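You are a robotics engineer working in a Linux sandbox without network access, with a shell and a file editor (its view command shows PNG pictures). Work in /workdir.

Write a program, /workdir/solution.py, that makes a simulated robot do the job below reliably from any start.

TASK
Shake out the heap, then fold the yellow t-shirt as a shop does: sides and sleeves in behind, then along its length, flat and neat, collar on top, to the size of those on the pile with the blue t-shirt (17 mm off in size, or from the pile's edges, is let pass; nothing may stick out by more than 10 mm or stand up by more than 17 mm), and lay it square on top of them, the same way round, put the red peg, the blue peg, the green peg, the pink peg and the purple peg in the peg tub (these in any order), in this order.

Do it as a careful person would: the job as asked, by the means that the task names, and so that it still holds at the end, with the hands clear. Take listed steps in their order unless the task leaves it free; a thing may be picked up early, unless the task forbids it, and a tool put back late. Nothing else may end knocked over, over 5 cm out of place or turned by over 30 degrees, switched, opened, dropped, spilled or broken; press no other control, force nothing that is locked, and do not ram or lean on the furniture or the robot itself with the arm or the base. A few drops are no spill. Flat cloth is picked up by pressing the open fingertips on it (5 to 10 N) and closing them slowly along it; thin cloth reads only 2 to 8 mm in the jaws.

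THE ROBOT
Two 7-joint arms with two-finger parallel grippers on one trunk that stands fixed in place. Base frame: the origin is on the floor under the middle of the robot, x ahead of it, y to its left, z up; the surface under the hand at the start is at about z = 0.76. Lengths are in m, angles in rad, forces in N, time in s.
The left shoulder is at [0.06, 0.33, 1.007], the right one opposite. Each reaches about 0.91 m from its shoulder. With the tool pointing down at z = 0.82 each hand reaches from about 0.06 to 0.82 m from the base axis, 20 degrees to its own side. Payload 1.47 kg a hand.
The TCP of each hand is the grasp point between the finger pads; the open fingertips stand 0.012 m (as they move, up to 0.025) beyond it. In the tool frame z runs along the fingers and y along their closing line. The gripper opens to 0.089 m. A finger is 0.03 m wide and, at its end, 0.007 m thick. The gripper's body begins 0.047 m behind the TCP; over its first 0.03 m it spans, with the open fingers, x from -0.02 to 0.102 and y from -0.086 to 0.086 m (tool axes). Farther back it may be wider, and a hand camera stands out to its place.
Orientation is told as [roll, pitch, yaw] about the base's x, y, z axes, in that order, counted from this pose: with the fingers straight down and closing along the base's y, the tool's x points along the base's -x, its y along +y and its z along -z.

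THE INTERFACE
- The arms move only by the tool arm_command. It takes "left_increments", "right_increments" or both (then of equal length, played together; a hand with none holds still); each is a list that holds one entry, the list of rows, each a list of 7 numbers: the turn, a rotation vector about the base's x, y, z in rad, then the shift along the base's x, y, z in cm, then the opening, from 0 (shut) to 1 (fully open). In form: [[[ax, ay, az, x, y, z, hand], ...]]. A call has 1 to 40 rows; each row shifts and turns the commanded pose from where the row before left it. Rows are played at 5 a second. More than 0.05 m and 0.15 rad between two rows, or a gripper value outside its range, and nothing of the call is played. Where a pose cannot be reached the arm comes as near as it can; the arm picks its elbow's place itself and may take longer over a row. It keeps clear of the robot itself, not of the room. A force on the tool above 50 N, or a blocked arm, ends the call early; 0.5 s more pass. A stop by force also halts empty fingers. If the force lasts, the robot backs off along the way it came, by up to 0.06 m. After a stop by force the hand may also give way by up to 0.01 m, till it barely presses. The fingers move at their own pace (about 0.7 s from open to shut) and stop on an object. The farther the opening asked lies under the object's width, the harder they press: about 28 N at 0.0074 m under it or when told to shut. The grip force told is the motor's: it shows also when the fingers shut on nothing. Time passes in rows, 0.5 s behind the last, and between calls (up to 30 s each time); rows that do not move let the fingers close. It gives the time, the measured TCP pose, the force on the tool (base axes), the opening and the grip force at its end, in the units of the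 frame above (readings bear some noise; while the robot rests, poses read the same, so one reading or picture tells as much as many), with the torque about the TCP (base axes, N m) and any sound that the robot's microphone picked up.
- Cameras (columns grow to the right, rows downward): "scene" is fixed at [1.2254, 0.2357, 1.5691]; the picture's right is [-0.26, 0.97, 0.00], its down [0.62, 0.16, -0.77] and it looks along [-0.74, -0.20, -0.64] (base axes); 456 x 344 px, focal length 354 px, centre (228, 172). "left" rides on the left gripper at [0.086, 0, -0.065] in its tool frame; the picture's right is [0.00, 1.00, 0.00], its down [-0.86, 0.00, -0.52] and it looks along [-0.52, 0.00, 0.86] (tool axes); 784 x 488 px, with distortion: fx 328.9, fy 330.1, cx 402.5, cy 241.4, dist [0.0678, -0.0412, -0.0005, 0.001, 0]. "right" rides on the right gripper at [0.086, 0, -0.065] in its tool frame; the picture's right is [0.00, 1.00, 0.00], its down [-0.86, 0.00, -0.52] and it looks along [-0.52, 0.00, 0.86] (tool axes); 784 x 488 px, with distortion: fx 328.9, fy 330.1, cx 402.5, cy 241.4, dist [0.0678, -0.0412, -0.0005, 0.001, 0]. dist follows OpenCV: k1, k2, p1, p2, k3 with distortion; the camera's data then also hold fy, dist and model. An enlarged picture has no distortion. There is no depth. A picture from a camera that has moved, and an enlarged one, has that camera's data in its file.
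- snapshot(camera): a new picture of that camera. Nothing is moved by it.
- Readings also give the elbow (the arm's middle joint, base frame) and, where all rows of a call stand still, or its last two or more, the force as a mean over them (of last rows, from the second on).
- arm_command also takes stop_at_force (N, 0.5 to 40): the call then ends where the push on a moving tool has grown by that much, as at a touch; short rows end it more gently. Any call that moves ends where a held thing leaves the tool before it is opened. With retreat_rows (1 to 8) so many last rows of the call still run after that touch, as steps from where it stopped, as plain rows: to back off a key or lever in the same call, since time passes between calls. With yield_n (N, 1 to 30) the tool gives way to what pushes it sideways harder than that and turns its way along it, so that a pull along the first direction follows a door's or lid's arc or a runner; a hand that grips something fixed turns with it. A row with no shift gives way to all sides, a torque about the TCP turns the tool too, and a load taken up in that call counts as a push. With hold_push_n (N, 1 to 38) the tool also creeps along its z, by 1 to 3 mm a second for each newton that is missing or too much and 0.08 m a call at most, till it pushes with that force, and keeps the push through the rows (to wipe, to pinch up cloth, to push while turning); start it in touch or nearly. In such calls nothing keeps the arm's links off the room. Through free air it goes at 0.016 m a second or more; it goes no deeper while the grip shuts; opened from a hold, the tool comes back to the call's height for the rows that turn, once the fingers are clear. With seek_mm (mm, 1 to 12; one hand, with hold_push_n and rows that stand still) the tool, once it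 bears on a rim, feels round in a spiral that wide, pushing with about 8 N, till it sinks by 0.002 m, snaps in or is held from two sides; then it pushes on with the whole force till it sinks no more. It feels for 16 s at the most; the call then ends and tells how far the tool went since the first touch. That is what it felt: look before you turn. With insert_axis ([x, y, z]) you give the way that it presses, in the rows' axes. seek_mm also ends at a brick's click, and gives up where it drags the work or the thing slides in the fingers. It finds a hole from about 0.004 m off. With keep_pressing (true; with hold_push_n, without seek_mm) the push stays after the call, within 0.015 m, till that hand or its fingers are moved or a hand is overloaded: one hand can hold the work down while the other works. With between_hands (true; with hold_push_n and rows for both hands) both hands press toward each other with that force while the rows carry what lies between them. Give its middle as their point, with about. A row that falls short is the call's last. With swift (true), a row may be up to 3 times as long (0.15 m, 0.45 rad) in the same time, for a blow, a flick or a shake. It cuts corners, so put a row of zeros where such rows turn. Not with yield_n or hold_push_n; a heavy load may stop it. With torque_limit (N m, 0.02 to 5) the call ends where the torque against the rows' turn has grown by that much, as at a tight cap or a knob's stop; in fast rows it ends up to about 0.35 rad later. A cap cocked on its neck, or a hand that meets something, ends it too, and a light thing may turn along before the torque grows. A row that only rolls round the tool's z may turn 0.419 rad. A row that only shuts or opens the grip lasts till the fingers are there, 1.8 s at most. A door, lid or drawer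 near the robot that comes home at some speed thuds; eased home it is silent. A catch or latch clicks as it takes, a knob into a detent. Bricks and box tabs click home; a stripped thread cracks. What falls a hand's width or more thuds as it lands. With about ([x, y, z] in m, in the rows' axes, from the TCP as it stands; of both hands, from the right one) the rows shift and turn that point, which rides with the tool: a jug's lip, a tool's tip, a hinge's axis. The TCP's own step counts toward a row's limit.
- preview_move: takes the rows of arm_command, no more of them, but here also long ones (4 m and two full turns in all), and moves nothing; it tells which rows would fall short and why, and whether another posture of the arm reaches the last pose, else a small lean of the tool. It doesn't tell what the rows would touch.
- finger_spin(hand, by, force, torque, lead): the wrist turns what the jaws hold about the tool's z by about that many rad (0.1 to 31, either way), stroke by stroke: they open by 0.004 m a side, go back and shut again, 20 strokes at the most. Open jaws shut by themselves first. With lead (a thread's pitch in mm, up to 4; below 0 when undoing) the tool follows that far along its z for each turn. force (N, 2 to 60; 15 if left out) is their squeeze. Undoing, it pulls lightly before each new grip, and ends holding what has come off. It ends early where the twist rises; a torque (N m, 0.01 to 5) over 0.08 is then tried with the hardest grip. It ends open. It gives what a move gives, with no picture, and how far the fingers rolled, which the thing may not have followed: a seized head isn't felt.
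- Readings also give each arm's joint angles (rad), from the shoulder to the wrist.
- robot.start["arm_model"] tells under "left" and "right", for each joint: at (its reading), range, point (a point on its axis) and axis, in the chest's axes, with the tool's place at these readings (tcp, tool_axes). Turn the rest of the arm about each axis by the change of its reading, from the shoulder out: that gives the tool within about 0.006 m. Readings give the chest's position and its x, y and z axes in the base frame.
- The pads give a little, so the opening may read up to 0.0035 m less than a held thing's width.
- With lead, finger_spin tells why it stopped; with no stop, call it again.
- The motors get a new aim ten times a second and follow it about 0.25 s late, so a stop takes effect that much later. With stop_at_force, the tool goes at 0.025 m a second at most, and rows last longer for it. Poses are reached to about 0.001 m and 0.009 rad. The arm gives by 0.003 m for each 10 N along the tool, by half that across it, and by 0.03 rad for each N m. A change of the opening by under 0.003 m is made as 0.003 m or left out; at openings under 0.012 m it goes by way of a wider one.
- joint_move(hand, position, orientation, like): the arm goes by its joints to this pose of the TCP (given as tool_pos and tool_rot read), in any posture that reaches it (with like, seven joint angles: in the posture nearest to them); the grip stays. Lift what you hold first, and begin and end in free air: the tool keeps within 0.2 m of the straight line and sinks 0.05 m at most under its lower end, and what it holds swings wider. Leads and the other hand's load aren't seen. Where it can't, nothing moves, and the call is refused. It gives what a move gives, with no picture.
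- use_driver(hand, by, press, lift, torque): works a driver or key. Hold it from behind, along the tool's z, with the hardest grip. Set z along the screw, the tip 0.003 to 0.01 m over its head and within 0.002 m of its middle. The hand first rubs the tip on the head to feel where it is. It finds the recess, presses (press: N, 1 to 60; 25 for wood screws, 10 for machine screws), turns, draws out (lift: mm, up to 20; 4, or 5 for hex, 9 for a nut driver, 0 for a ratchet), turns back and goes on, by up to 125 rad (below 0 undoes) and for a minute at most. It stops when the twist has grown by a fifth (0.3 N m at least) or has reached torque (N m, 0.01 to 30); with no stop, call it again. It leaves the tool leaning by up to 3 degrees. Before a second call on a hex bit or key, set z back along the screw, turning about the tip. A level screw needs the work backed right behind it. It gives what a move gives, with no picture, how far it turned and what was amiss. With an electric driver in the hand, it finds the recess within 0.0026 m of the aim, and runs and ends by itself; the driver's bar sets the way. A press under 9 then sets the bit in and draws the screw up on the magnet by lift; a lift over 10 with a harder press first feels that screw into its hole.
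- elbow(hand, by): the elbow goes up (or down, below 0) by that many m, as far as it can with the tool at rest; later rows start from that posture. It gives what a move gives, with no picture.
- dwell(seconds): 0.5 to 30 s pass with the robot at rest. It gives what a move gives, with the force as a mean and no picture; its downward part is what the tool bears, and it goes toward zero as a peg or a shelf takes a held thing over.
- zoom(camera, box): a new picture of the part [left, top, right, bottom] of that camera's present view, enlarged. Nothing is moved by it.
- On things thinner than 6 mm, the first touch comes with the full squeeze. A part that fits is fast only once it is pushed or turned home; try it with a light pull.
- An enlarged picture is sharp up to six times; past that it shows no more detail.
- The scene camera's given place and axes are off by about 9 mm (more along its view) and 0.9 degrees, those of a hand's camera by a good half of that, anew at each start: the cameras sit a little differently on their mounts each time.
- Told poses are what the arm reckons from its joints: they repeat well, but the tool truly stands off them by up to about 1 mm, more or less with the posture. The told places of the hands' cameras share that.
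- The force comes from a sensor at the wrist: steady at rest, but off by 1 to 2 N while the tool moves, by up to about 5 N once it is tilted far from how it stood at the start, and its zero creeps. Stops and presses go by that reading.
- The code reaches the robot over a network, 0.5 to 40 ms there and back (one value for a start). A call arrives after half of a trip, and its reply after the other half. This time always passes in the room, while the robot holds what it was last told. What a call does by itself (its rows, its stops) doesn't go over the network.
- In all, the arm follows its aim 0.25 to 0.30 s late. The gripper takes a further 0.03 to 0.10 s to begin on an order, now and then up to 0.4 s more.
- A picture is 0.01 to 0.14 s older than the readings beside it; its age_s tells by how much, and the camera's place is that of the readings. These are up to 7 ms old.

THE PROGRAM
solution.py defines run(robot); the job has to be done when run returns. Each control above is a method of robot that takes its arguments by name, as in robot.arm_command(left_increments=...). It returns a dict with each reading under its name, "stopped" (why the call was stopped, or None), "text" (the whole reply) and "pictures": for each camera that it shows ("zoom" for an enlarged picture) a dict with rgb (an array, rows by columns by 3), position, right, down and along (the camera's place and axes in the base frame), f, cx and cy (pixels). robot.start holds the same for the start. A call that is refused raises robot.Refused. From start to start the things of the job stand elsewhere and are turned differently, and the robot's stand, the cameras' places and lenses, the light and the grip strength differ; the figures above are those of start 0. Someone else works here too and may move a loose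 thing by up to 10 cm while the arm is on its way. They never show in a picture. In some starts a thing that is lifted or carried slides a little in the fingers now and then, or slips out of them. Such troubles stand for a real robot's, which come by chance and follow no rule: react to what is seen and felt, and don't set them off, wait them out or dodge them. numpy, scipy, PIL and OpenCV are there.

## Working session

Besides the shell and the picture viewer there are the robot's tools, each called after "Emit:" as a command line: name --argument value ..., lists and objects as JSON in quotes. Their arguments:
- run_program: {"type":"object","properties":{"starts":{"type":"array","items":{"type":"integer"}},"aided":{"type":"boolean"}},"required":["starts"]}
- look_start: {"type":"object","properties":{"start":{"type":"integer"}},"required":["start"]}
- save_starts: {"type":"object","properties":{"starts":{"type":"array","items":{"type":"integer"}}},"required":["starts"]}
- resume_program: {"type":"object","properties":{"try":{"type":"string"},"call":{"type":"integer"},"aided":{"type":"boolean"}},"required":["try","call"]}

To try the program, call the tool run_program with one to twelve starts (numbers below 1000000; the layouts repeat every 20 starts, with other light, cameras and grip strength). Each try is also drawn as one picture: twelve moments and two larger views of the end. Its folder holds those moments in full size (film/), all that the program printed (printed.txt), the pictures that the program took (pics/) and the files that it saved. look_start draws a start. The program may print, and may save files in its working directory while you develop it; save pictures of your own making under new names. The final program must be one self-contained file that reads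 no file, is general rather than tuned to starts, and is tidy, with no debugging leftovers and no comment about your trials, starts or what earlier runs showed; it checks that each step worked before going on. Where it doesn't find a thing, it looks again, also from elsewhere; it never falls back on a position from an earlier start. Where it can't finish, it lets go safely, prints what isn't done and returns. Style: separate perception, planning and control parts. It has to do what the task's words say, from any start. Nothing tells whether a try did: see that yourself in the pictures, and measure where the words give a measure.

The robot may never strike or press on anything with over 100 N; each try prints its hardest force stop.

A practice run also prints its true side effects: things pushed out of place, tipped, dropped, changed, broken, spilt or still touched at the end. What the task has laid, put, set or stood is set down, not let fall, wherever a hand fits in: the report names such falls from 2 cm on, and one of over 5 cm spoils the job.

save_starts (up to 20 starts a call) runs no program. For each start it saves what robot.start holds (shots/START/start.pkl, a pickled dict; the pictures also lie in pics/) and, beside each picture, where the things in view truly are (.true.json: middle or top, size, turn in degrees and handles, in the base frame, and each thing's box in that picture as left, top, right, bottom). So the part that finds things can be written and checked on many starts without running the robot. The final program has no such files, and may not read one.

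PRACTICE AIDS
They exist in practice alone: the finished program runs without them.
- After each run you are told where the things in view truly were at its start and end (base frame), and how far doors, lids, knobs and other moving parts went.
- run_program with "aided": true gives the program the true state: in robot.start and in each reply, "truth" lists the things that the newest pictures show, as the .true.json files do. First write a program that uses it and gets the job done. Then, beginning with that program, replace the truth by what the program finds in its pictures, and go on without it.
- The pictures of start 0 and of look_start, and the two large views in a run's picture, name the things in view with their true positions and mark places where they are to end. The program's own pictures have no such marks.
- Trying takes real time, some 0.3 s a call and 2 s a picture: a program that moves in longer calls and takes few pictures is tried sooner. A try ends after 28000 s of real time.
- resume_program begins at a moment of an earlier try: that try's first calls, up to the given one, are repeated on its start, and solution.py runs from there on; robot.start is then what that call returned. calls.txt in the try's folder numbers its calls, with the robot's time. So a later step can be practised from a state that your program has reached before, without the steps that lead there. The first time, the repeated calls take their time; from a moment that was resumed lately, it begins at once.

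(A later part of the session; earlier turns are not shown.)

```bash
cd /workdir; cp -r src src_023; cp solution.py solution_023.py; for r in runs/023_*; do echo "== $r $(cat $r/printed.txt | head -5)"; grep "TAKE\|HANG\|TROUBLE" $r/notes.txt | awk '{ if ($4=="HANG") printf "%s ", $NF; else if ($4=="TAKE") printf "%s ", $5; else printf "TROUBLE " }'; echo; grep "  strip\|lying\|faults\|MISFIT\|TROUBLE\|PAT " $r/notes.txt | sed 's/ r[0-9]*\]/]/' | cut -c1-210; done
```

```text
== runs/023_start159 
tip corner hem side side first second stack 
#103 [253s]    strip 0.4445 [0.1623 0.1644 0.1671 0.1704] 0.1897 0.0033 0.008
#126 [306s] PAT -0.065 [ 0.4396 -0.1635  0.8166]
#129 [311s] PAT 0.065 [ 0.4406 -0.2932  0.8169]
#136 [320s]    lying [-0.0061  0.0124] [-0.0046 -0.0021] 0 0.0012 True
#136 [320s]    faults L 0.0063 Wmax -0.0067 W -0.0118 sides [-0.0063 -0.0056] out [0.0016 0.0035] [0.0034 0.0035] up 0.01
#136 [320s] MISFIT 0.7314
== runs/023_start160 
tip end tip end tip end tip side side first second stack 
#204 [476s]    strip 0.4415 [0.1597 0.1698 0.1699 0.1791] 0.1881 0.0058 0.0012
#226 [526s] PAT -0.065 [ 0.4482 -0.16    0.8135]
#229 [532s] PAT 0.065 [ 0.4536 -0.2905  0.8137]
#236 [540s]    lying [-0.0063  0.0145] [-0.0053  0.0084] 0 0.0011 True
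#236 [540s]    faults L 0.0082 Wmax 0.0031 W -0.006 sides [-0.0073  0.0013] out [0.002  0.0071] [0.0037 0.0045] up 0.01
#236 [540s] MISFIT 0.8509
== runs/023_start161 
tip side first second side side first second stack 
#72 [150s]    strip 0.4473 [0.1656 0.1636 0.1693 0.1885] 0.1893 0.0133 0.0003
#107 [261s]    strip 0.4411 [0.1575 0.1651 0.1652 0.1763] 0.1893 0.003 -0.0036
#129 [314s] PAT -0.065 [ 0.4406 -0.1499  0.8138]
#132 [320s] PAT 0.065 [ 0.4424 -0.2801  0.8162]
#139 [328s]    lying [0.0032 0.0103] [0.0003 0.0068] 0 0.0014 True
#139 [328s]    faults L 0.0135 Wmax 0.0071 W -0.0032 sides [-0.0033  0.0001] out [0.0036 0.0067] [0.0016 0.0093] up 0.008
#139 [328s] MISFIT 0.9291
== runs/023_start162 
tip hem side side first second stack off corner side first second stack 
#93 [206s]    strip 0.4436 [0.1503 0.1595 0.165  0.1676] 0.1889 0.0072 -0.0035
#115 [259s] PAT -0.065 [ 0.4474 -0.159   0.815 ]
#118 [264s] PAT 0.065 [ 0.4534 -0.2887  0.8151]
#125 [274s]    lying [0.0012 0.0024] [-0.006  -0.0005] 0 0.0016 True
#125 [274s]    faults L 0.0036 Wmax -0.0065 W -0.0202 sides [-0.0107 -0.0095] out [0.0046 0.009 ] [0.0018 0.0025] up 0.012
#125 [274s] MISFIT 1.1866
#185 [449s]    strip 0.4427 [0.1551 0.1681 0.1688 0.1746] 0.1889 0.0044 -0.0074
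#207 [499s] PAT -0.065 [ 0.4479 -0.159   0.8144]
#210 [505s] PAT 0.065 [ 0.4543 -0.289   0.8152]
#217 [514s]    lying [0.0014 0.0039] [-0.0016  0.01  ] 0 0.0014 True
#217 [514s]    faults L 0.0053 Wmax 0.0085 W -0.0026 sides [-0.0061  0.0035] out [0.0045 0.0066] [0.002  0.0046] up 0.008
#217 [514s] MISFIT 0.6567
== runs/023_start163 
tip side first second stack 
#70 [149s]    strip 0.4407 [0.1632 0.1626 0.1708 0.1746] 0.1883 0.006 0.0036
#92 [199s] PAT -0.065 [ 0.4504 -0.1611  0.8134]
#95 [204s] PAT 0.065 [ 0.4547 -0.291   0.8154]
#102 [212s]    lying [0.0012 0.0037] [ 0.0156 -0.0081] 0 0.0011 True
#102 [212s]    faults L 0.0048 Wmax 0.0075 W -0.0062 sides [ 0.0063 -0.0125] out [0.0093 0.0044] [0.0029 0.0035] up 0.008
#102 [212s] MISFIT 0.9273
== runs/023_start164 
tip side first second stack off corner side side side side hem first second stack 
#74 [157s]    strip 0.4417 [0.1587 0.1639 0.1646 0.1745] 0.189 0.0025 0.0006
#96 [208s] PAT -0.065 [ 0.4334 -0.1372  0.8143]
#99 [215s] PAT 0.065 [ 0.4437 -0.2662  0.8147]
#106 [224s]    lying [-0.0018  0.0066] [0.0139 0.0065] 0 0.0016 True
#106 [224s]    faults L 0.0048 Wmax 0.0204 W 0.0 sides [ 0.0037 -0.0037] out [0.0102 0.0101] [0.002  0.0023] up 0.006
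#106 [224s] MISFIT 1.1991
#212 [542s]    strip 0.4392 [0.1521 0.1641 0.169  0.172 ] 0.1889 0.0055 0.0031
#236 [596s] PAT -0.065 [ 0.4343 -0.1378  0.8145]
#239 [602s] PAT 0.065 [ 0.4444 -0.2672  0.8137]
#246 [610s]    lying [-0.0013  0.005 ] [ 0.0027 -0.0053] 0 0.0012 True
#246 [610s]    faults L 0.0037 Wmax -0.0026 W -0.013 sides [-0.0027 -0.0103] out [0.0054 0.005 ] [0.003  0.0022] up 0.008
#246 [610s] MISFIT 0.7656
== runs/023_start165 
tip hem side side first second side first second side first second stack off tip side first second stack 
#88 [226s]    strip 0.4458 [0.1496 0.1529 0.1684 0.1684] 0.1885 0.0132 0.0119
#116 [305s]    strip 0.4443 [0.148  0.1484 0.1647 0.1688] 0.1885 0.0123 0.0031
#145 [382s]    strip 0.4442 [0.1518 0.1521 0.1586 0.166 ] 0.1885 0.0049 -0.0
#168 [434s] PAT -0.065 [ 0.4392 -0.1552  0.8159]
#171 [440s] PAT 0.065 [ 0.4455 -0.2852  0.814 ]
#178 [450s]    lying [0.0048 0.0018] [-0.0073 -0.004 ] 0 0.0015 True
#178 [450s]    faults L 0.0066 Wmax -0.0113 W -0.0211 sides [-0.0125 -0.0086] out [0.0052 0.0046] [0.0019 0.0031] up 0.01
#178 [450s] MISFIT 1.2418
#249 [640s]    strip 0.4328 [0.156  0.161  0.1624 0.1682] 0.1892 0.0027 -0.0049
#271 [692s] PAT -0.065 [ 0.4383 -0.1553  0.8153]
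#274 [698s] PAT 0.065 [ 0.4453 -0.2865  0.814 ]
#281 [707s]    lying [0.0079 0.0056] [0.0035 0.0048] 0 0.001 True
#281 [707s]    faults L 0.0134 Wmax 0.0083 W -0.0076 sides [-0.0041 -0.0035] out [0.0075 0.0084] [0.0021 0.0029] up 0.008
#281 [707s] MISFIT 0.836
== runs/023_start166 
tip side first second side side first second stack 
#70 [141s]    strip 0.4368 [0.1593 0.1645 0.1653 0.1846] 0.1889 0.003 -0.0053
#105 [244s]    strip 0.4417 [0.1584 0.166  0.1667 0.1771] 0.1889 0.0039 0.0023
#128 [296s] PAT -0.065 [ 0.4481 -0.1287  0.8139]
#131 [302s] PAT 0.065 [ 0.4488 -0.2574  0.8155]
#138 [310s]    lying [-0.0012  0.005 ] [ 0.008  -0.0011] 0 0.0011 True
#138 [310s]    faults L 0.0038 Wmax 0.007 W -0.0018 sides [ 0.0032 -0.005 ] out [0.0048 0.0039] [0.0061 0.0026] up 0.006
#138 [310s] MISFIT 0.6113
== runs/023_start167 
tip corner corner side first first second stack 
#105 [252s]    strip 0.4335 [0.1545 0.1622 0.163  0.1766] 0.1904 0.0022 0.007
#130 [307s] PAT -0.065 [ 0.4468 -0.1518  0.8138]
#133 [312s] PAT 0.065 [ 0.4504 -0.282   0.8147]
#140 [320s]    lying [0.0062 0.006 ] [-0.0044  0.0091] 0 0.0011 True
#140 [320s]    faults L 0.0122 Wmax 0.0048 W -0.0055 sides [-0.0082  0.0027] out [0.0038 0.0064] [0.004  0.0025] up 0.008
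#140 [320s] MISFIT 0.7183
== runs/023_start168 
tip end hem side first first second stack 
#112 [260s]    strip 0.445 [0.159  0.1579 0.1658 0.1804] 0.189 0.0056 0.003
#134 [312s] PAT -0.065 [ 0.4499 -0.1597  0.8148]
#137 [317s] PAT 0.065 [ 0.4544 -0.2902  0.815 ]
#144 [325s]    lying [0.0023 0.0024] [-0.002  -0.0005] 0 0.0009 True
#144 [325s]    faults L 0.0047 Wmax -0.0025 W -0.0152 sides [-0.006  -0.0092] out [0.004  0.0087] [0.0024 0.0019] up 0.01
#144 [325s] MISFIT 0.8937
== runs/023_start169 
tip corner first second stack 
#73 [159s]    strip 0.4503 [0.1651 0.1632 0.1682 0.1784] 0.1893 0.004 -0.0048
#96 [211s] PAT -0.065 [ 0.4456 -0.1507  0.8138]
#99 [217s] PAT 0.065 [ 0.4391 -0.2814  0.8139]
#106 [226s]    lying [-0.0041  0.0087] [0.0052 0.0045] 0 0.001 True
#106 [226s]    faults L 0.0046 Wmax 0.0098 W -0.0065 sides [-0.0029 -0.0036] out [0.0081 0.0081] [0.0017 0.003 ] up 0.008
#106 [226s] MISFIT 0.8139
== runs/023_start174 
tip corner tip corner tip corner sleeve hem side side first second stack 
#197 [480s]    strip 0.4388 [0.1542 0.1608 0.1614 0.168 ] 0.1905 0.0024 -0.0034
#219 [528s] PAT -0.065 [ 0.3347 -0.1592  0.8149]
#222 [534s] PAT 0.065 [ 0.3443 -0.2904  0.8138]
#229 [543s]    lying [-0.0051  0.0123] [-0.0087  0.0017] 0 0.0011 True
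#229 [543s]    faults L 0.0072 Wmax -0.007 W -0.0166 sides [-0.0126 -0.004 ] out [0.0039 0.0057] [0.0023 0.0029] up 0.008
#229 [543s] MISFIT 0.9742
```

```bash
cd /workdir; rm -f /tmp/a.png; python3 dev/stacks.py 023 > /tmp/st.txt; grep -o "'top_z': [0-9.]*" /tmp/st.txt | tr '\n' ' '
```

```text
'top_z': 0.84 'top_z': 0.837 'top_z': 0.836 'top_z': 0.841 'top_z': 0.832 'top_z': 0.832 'top_z': 0.834 'top_z': 0.836 'top_z': 0.839 'top_z': 0.834 'top_z': 0.835 'top_z': 0.833 'top_z': 0.84 'top_z': 0.839 'top_z': 0.835 
```

View /tmp/a.png

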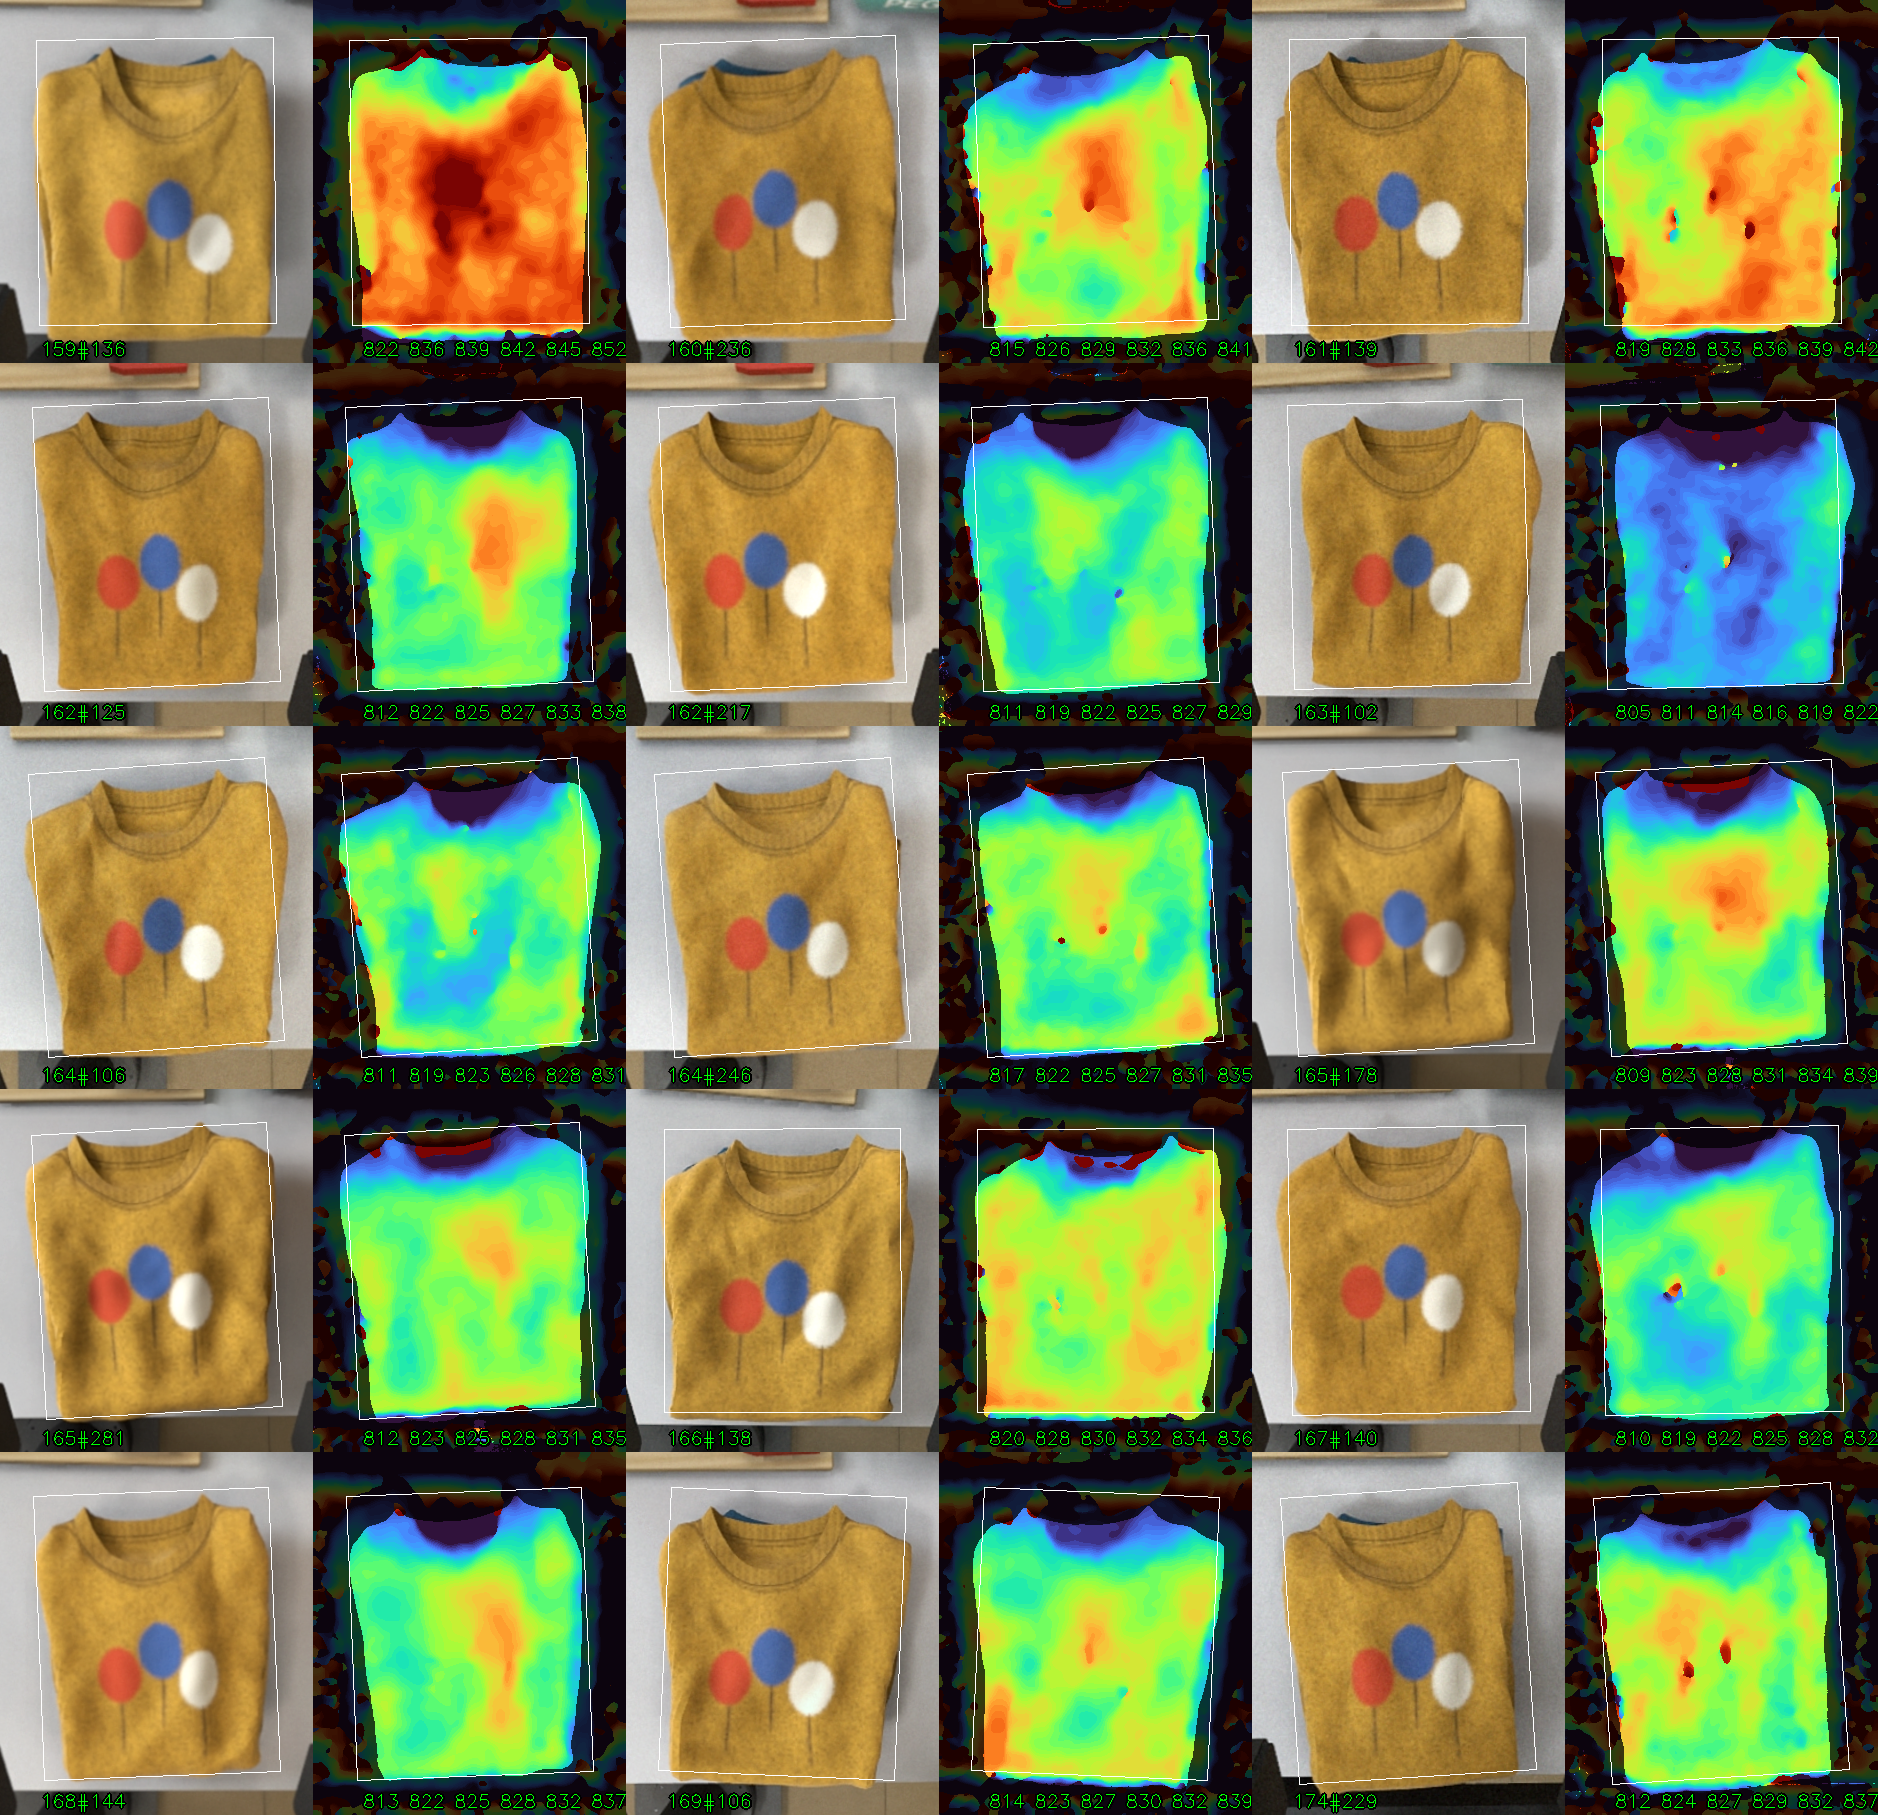

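```bash
cd /workdir; wc -l src/*.py dev/*.py; cat dev/build.sh; cat src/a_head.py src/b_see.py
```

```text
    74 src/a_head.py
   194 src/b_see.py
   193 src/c_shirt.py
   121 src/c_things.py
   208 src/d_plan.py
   190 src/e_plan.py
   169 src/f_move.py
    80 src/g_look.py
   366 src/h_job.py
    91 src/i_pegs.py
    19 src/z_run.py
     6 dev/ed.py
    24 dev/harness.py
    15 dev/idx.py
    31 dev/kin.py
   181 dev/lib0.py
    59 dev/lib1.py
     8 dev/main.py
    29 dev/main14.py
    72 dev/mock.py
    16 dev/show.py
    29 dev/stacks.py
    38 dev/states.py
    24 dev/stereo.py
    36 dev/t_collar.py
    45 dev/t_mock.py
    42 dev/t_policy.py
    25 dev/t_tri.py
     8 dev/tru.py
    34 dev/util.py
     5 dev/vv.py
    24 dev/x1.py
    13 dev/x2.py
    18 dev/y1.py
    72 dev/y2.py
  2559 total
#!/bin/bash
# usage: build.sh [main.py]   (development build)
cd /workdir; cat src/[a-z]_*.py dev/harness.py "${@:-dev/main.py}" > solution.py; python3 -m py_compile solution.py && python3 -m pyflakes solution.py 2>/dev/null; wc -l solution.py
"""Shake out and fold the yellow t-shirt, lay it on the pile, then put the pegs in the tub."""
import itertools
from collections import namedtuple

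import cv2
import numpy as np
from scipy import ndimage
from scipy.optimize import least_squares
from scipy.spatial.transform import Rotation

TABLE_Z = 0.76
HANDS = ('left', 'right')
SIDE = {'left': 1, 'right': -1}
SHOULDER = {'left': np.array([0.06, 0.33, 1.007]), 'right': np.array([0.06, -0.33, 1.007])}
FULL_GAP = 0.089
CAMERA_MOUNT = np.array([0.086, 0.0, -0.065])
CAMERA_TILT = 31.0
TOOL_DOWN = np.diag([-1.0, 1.0, -1.0])

# The cut of the t-shirt, the bearing at which it is laid for folding, and the time given to it.
NECK_HALF = 0.053
BODY_HALF = 0.157
BODY_LENGTH = 0.43
CLOTH_THICKNESS = 0.003
FOLD_ANGLE = 37.0
SHIRT_TIME = 1900.0

# What the task lets pass.
OFF_LIMIT = 0.017
STICK_OUT_LIMIT = 0.010
STAND_UP_LIMIT = 0.017

# The other things; hues are in degrees.
PILE_HUES = (188, 222)
PILE_RIM = 0.0045
PILE_CROWN = 0.011
TUB_HUES = (141, 180)
PEG_HUES = {'red': (353, 374), 'blue': (208, 236), 'green': (95, 138), 'pink': (318, 351), 'purple': (252, 300)}
TUB_HEIGHT = 0.05
PEG_LENGTH = 0.074


class Trouble(Exception):
    """A step did not go as planned."""


def vec(*values):
    return np.array(values, float)


def norm(v):
    return float(np.linalg.norm(v))


def unit(v):
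    return np.asarray(v, float) / (norm(v) + 1e-12)


def heading(degrees):
    return vec(np.cos(np.radians(degrees)), np.sin(np.radians(degrees)))


def bearing(v):
    return float(np.degrees(np.arctan2(v[1], v[0])))


def normal(v):
    """The vector turned a quarter turn anticlockwise."""
    return vec(-v[1], v[0])


def nearest_angle(angle, reference, period=360.0):
    return reference + (angle - reference + period / 2) % period - period / 2


# ---------------------------------------------------------------- perception: cameras


class Picture:
    """A camera's picture, with the correction of its mount and its white applied."""

    def __init__(self, data, mount=np.zeros(6), white=np.ones(3)):
        self.rgb = np.ascontiguousarray(data['rgb'], np.uint8)
        self.white = white
        axes = np.array([data['right'], data['down'], data['along']], float).T
        self.origin = np.array(data['position'], float) + axes @ mount[:3]
        self.axes = axes @ Rotation.from_rotvec(mount[3:]).as_matrix()
        self.lens = np.array([[data['f'], 0, data['cx'] - 0.5],
                              [0, data.get('fy', data['f']), data['cy'] - 0.5], [0, 0, 1]])
        self.dist = np.array(data.get('dist', np.zeros(5)), float)

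    def project(self, points):
        local = (np.asarray(points, float) - self.origin) @ self.axes
        depth = np.maximum(local[..., 2], 1e-3)
        x, y = local[..., 0] / depth, local[..., 1] / depth
        r2 = x * x + y * y
        k1, k2, p1, p2, k3 = self.dist
        radial = 1 + r2 * (k1 + r2 * (k2 + r2 * k3))
        u = self.lens[0, 0] * (x * radial + 2 * p1 * x * y + p2 * (r2 + 2 * x * x)) + self.lens[0, 2]
        v = self.lens[1, 1] * (y * radial + p1 * (r2 + 2 * y * y) + 2 * p2 * x * y) + self.lens[1, 2]
        return np.where((r2 < 2.3)[..., None], np.stack([u, v], -1), -1e4)

    def local_rays(self, pixels):
        flat = cv2.undistortPoints(np.asarray(pixels, float).reshape(-1, 1, 2), self.lens, self.dist)
        rays = np.c_[flat.reshape(-1, 2), np.ones(len(flat))]
        return rays / np.linalg.norm(rays, axis=1)[:, None]

    def sample(self, points):
        """White-balanced colours at a grid of points in the room; black outside the picture."""
        pixels = self.project(points).astype(np.float32)
        colours = cv2.remap(self.rgb, pixels[..., 0], pixels[..., 1], cv2.INTER_LINEAR)
        return (colours / self.white).astype(np.float32)


class TopView:
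    """A picture redrawn on a level plane: rows run along x, columns along y."""

    def __init__(self, picture, low, high, z=TABLE_Z, step=0.001):
        self.low, self.step, self.z = np.asarray(low, float), step, z
        x, y = np.meshgrid(np.arange(low[0], high[0], step), np.arange(low[1], high[1], step), indexing='ij')
        self.points = np.dstack([x, y])
        self.colours = picture.sample(np.dstack([x, y, np.full_like(x, z)]))

    def outline(self, mask):
        """The anticlockwise outer contour of a one-piece mask, in metres."""
        contours, _ = cv2.findContours(mask.astype(np.uint8), cv2.RETR_EXTERNAL, cv2.CHAIN_APPROX_NONE)
        points = self.low + self.step * max(contours, key=cv2.contourArea)[:, 0, ::-1]
        return points if cv2.contourArea(points.astype(np.float32), True) > 0 else points[::-1]

    def at(self, image, points):
        index = (np.asarray(points) - self.low) / self.step
        return ndimage.map_coordinates(image, np.moveaxis(index, -1, 0), order=1, mode='nearest')


def closest_approach(origin_a, rays_a, origin_b, rays_b):
    """Where pairs of unit rays come nearest: the midpoints and the signed gaps."""
    base = origin_b - origin_a
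    cross = np.cross(rays_a, rays_b)
    square = np.maximum((cross ** 2).sum(-1), 1e-12)
    along_a = (np.cross(base, rays_b) * cross).sum(-1) / square
    along_b = (np.cross(base, rays_a) * cross).sum(-1) / square
    middle = (origin_a + rays_a * along_a[..., None] + origin_b + rays_b * along_b[..., None]) / 2
    return middle, (base * cross).sum(-1) / np.sqrt(square)


def calibrate_mount(shots):
    """The shift and turn of a hand camera on its mount that make its pictures of the table agree."""
    pictures = [Picture(shot) for shot in shots]
    sift = cv2.SIFT_create(nfeatures=2500, contrastThreshold=0.015)
    features = [sift.detectAndCompute(cv2.cvtColor(p.rgb, cv2.COLOR_RGB2GRAY), None) for p in pictures]
    pairs = []
    for i, j in itertools.combinations(range(len(shots)), 2):
        if min(len(features[i][0]), len(features[j][0])) < 10:
            continue
        matches = [best for best, second in cv2.BFMatcher().knnMatch(features[i][1], features[j][1], k=2)
                   if best.distance < 0.75 * second.distance]
        if not matches:
            continue
        a, b = pictures[i], pictures[j]
        rays_a = a.local_rays([features[i][0][m.queryIdx].pt for m in matches])
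        rays_b = b.local_rays([features[j][0][m.trainIdx].pt for m in matches])
        points, gaps = closest_approach(a.origin, rays_a @ a.axes.T, b.origin, rays_b @ b.axes.T)
        good = (np.abs(gaps) < 0.03) & (np.abs(points[:, 2] - TABLE_Z - 0.04) < 0.11)
        pairs.append((i, j, rays_a[good], rays_b[good]))

    def residuals(scaled):
        placed = [Picture(shot, scaled * spread) for shot in shots]
        gaps = [closest_approach(placed[i].origin, rays_a @ placed[i].axes.T,
                                 placed[j].origin, rays_b @ placed[j].axes.T)[1]
                for i, j, rays_a, rays_b in pairs]
        return np.concatenate([np.concatenate(gaps) / tolerance, scaled])

    spread = vec(0.004, 0.004, 0.004, 0.007, 0.007, 0.007)
    scaled = np.zeros(6)
    if sum(len(pair[2]) for pair in pairs) >= 25:
        for tolerance in (0.004, 0.0015, 0.0007):
            scaled = least_squares(residuals, scaled, loss='cauchy').x
    return scaled * spread


def table_white(shot, centre):
    """The colour of the table, which is the commonest pale colour round a point of it."""
    colours = TopView(Picture(shot), centre - (0.15, 0.25), centre + (0.2, 0.25), step=0.004).colours.reshape(-1, 3)
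    pale = colours[(colours.min(1) > 0.62 * colours.max(1)) & (colours.max(1) > 60)]
    bright = pale[pale[:, 1] >= np.percentile(pale[:, 1], 30)]
    return np.median(bright, 0)


# ---------------------------------------------------------------- perception: colours and shapes


def is_yellow(colours):
    red, green, blue = np.moveaxis(colours + 0.004, -1, 0)
    return (red > 0.16) & (blue < 0.72 * green) & (blue < 0.56 * red) & (green > 0.58 * red) & (green < 0.93 * red)


def is_table(colours):
    return (colours.min(-1) > 0.82 * colours.max(-1)) & (colours[..., 1] > 0.45)


def has_hue(colours, hues, saturation=0.28):
    hue, vivid, value = np.moveaxis(cv2.cvtColor(colours, cv2.COLOR_RGB2HSV), -1, 0)
    return ((hue - hues[0]) % 360 <= hues[1] - hues[0]) & (vivid > saturation) & (value > 0.1)


def pieces(mask, least=1):
    """The connected pieces of a mask, largest first."""
    count, labels, stats, _ = cv2.connectedComponentsWithStats(mask.astype(np.uint8), connectivity=4)
    order = sorted(range(1, count), key=lambda i: -stats[i, cv2.CC_STAT_AREA])
    return [labels == i for i in order if stats[i, cv2.CC_STAT_AREA] >= least]


def opened(mask, size):
    kernel = cv2.getStructuringElement(cv2.MORPH_ELLIPSE, (size, size))
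    return cv2.morphologyEx(mask.astype(np.uint8), cv2.MORPH_OPEN, kernel) > 0


def closed(mask, size):
    return ~opened(~mask, size)


class Shape:
    """One piece of a top view."""

    def __init__(self, view, mask):
        self.view = view
        self.mask = ndimage.binary_fill_holes(mask)
        self.outline = view.outline(self.mask)
        inside, outside = ndimage.distance_transform_edt(self.mask), ndimage.distance_transform_edt(~self.mask)
        self.depth = view.step * (inside - outside)
        self.area = self.mask.sum() * view.step ** 2
        self.centre = view.points[self.mask].mean(0)

    def depth_at(self, points):
        """How far points lie inside the outline; below zero outside it."""
        return self.view.at(self.depth, points)

    def extreme(self, direction):
        return self.outline[np.argmax(self.outline @ direction)]

    def within(self, tip, depth):
        """The point that far inside the shape from a point of its outline."""
        near = self.mask & (np.linalg.norm(self.view.points - tip, axis=-1) < 2 * depth)
        return tip + depth * unit(self.view.points[near].mean(0) - tip)

    def stands_out(self, tip):
        """Whether a point of the outline is a sharp corner."""
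        return self.mask[np.linalg.norm(self.view.points - tip, axis=-1) < 0.09].mean() < 0.3


# ---------------------------------------------------------------- perception: the table


def find_table_edge(picture):
    """The x of the table's near edge in front of the left arm."""
    view = TopView(picture, (0.1, 0.0), (0.6, 0.45), step=0.002)
    found = pieces(opened(is_table(view.colours), 5), 5000)
    if not found:
        raise Trouble('the table is not in view')
    seen = found[0].any(0)
    return float(np.median(view.points[found[0].argmax(0)[seen], 0, 0]))


def find_free_limit(picture, edge):
    """The least y at which the table is clear of the things that stand before the right arm."""
    view = TopView(picture, (edge + 0.04, -0.3), (edge + 0.44, 0.06), TABLE_Z + 0.01, step=0.002)
    things = pieces(opened(has_hue(view.colours, (0, 360), 0.24), 5), 500)
    return max([-0.07] + [view.points[thing][:, 1].max() for thing in things]) + 0.025
```

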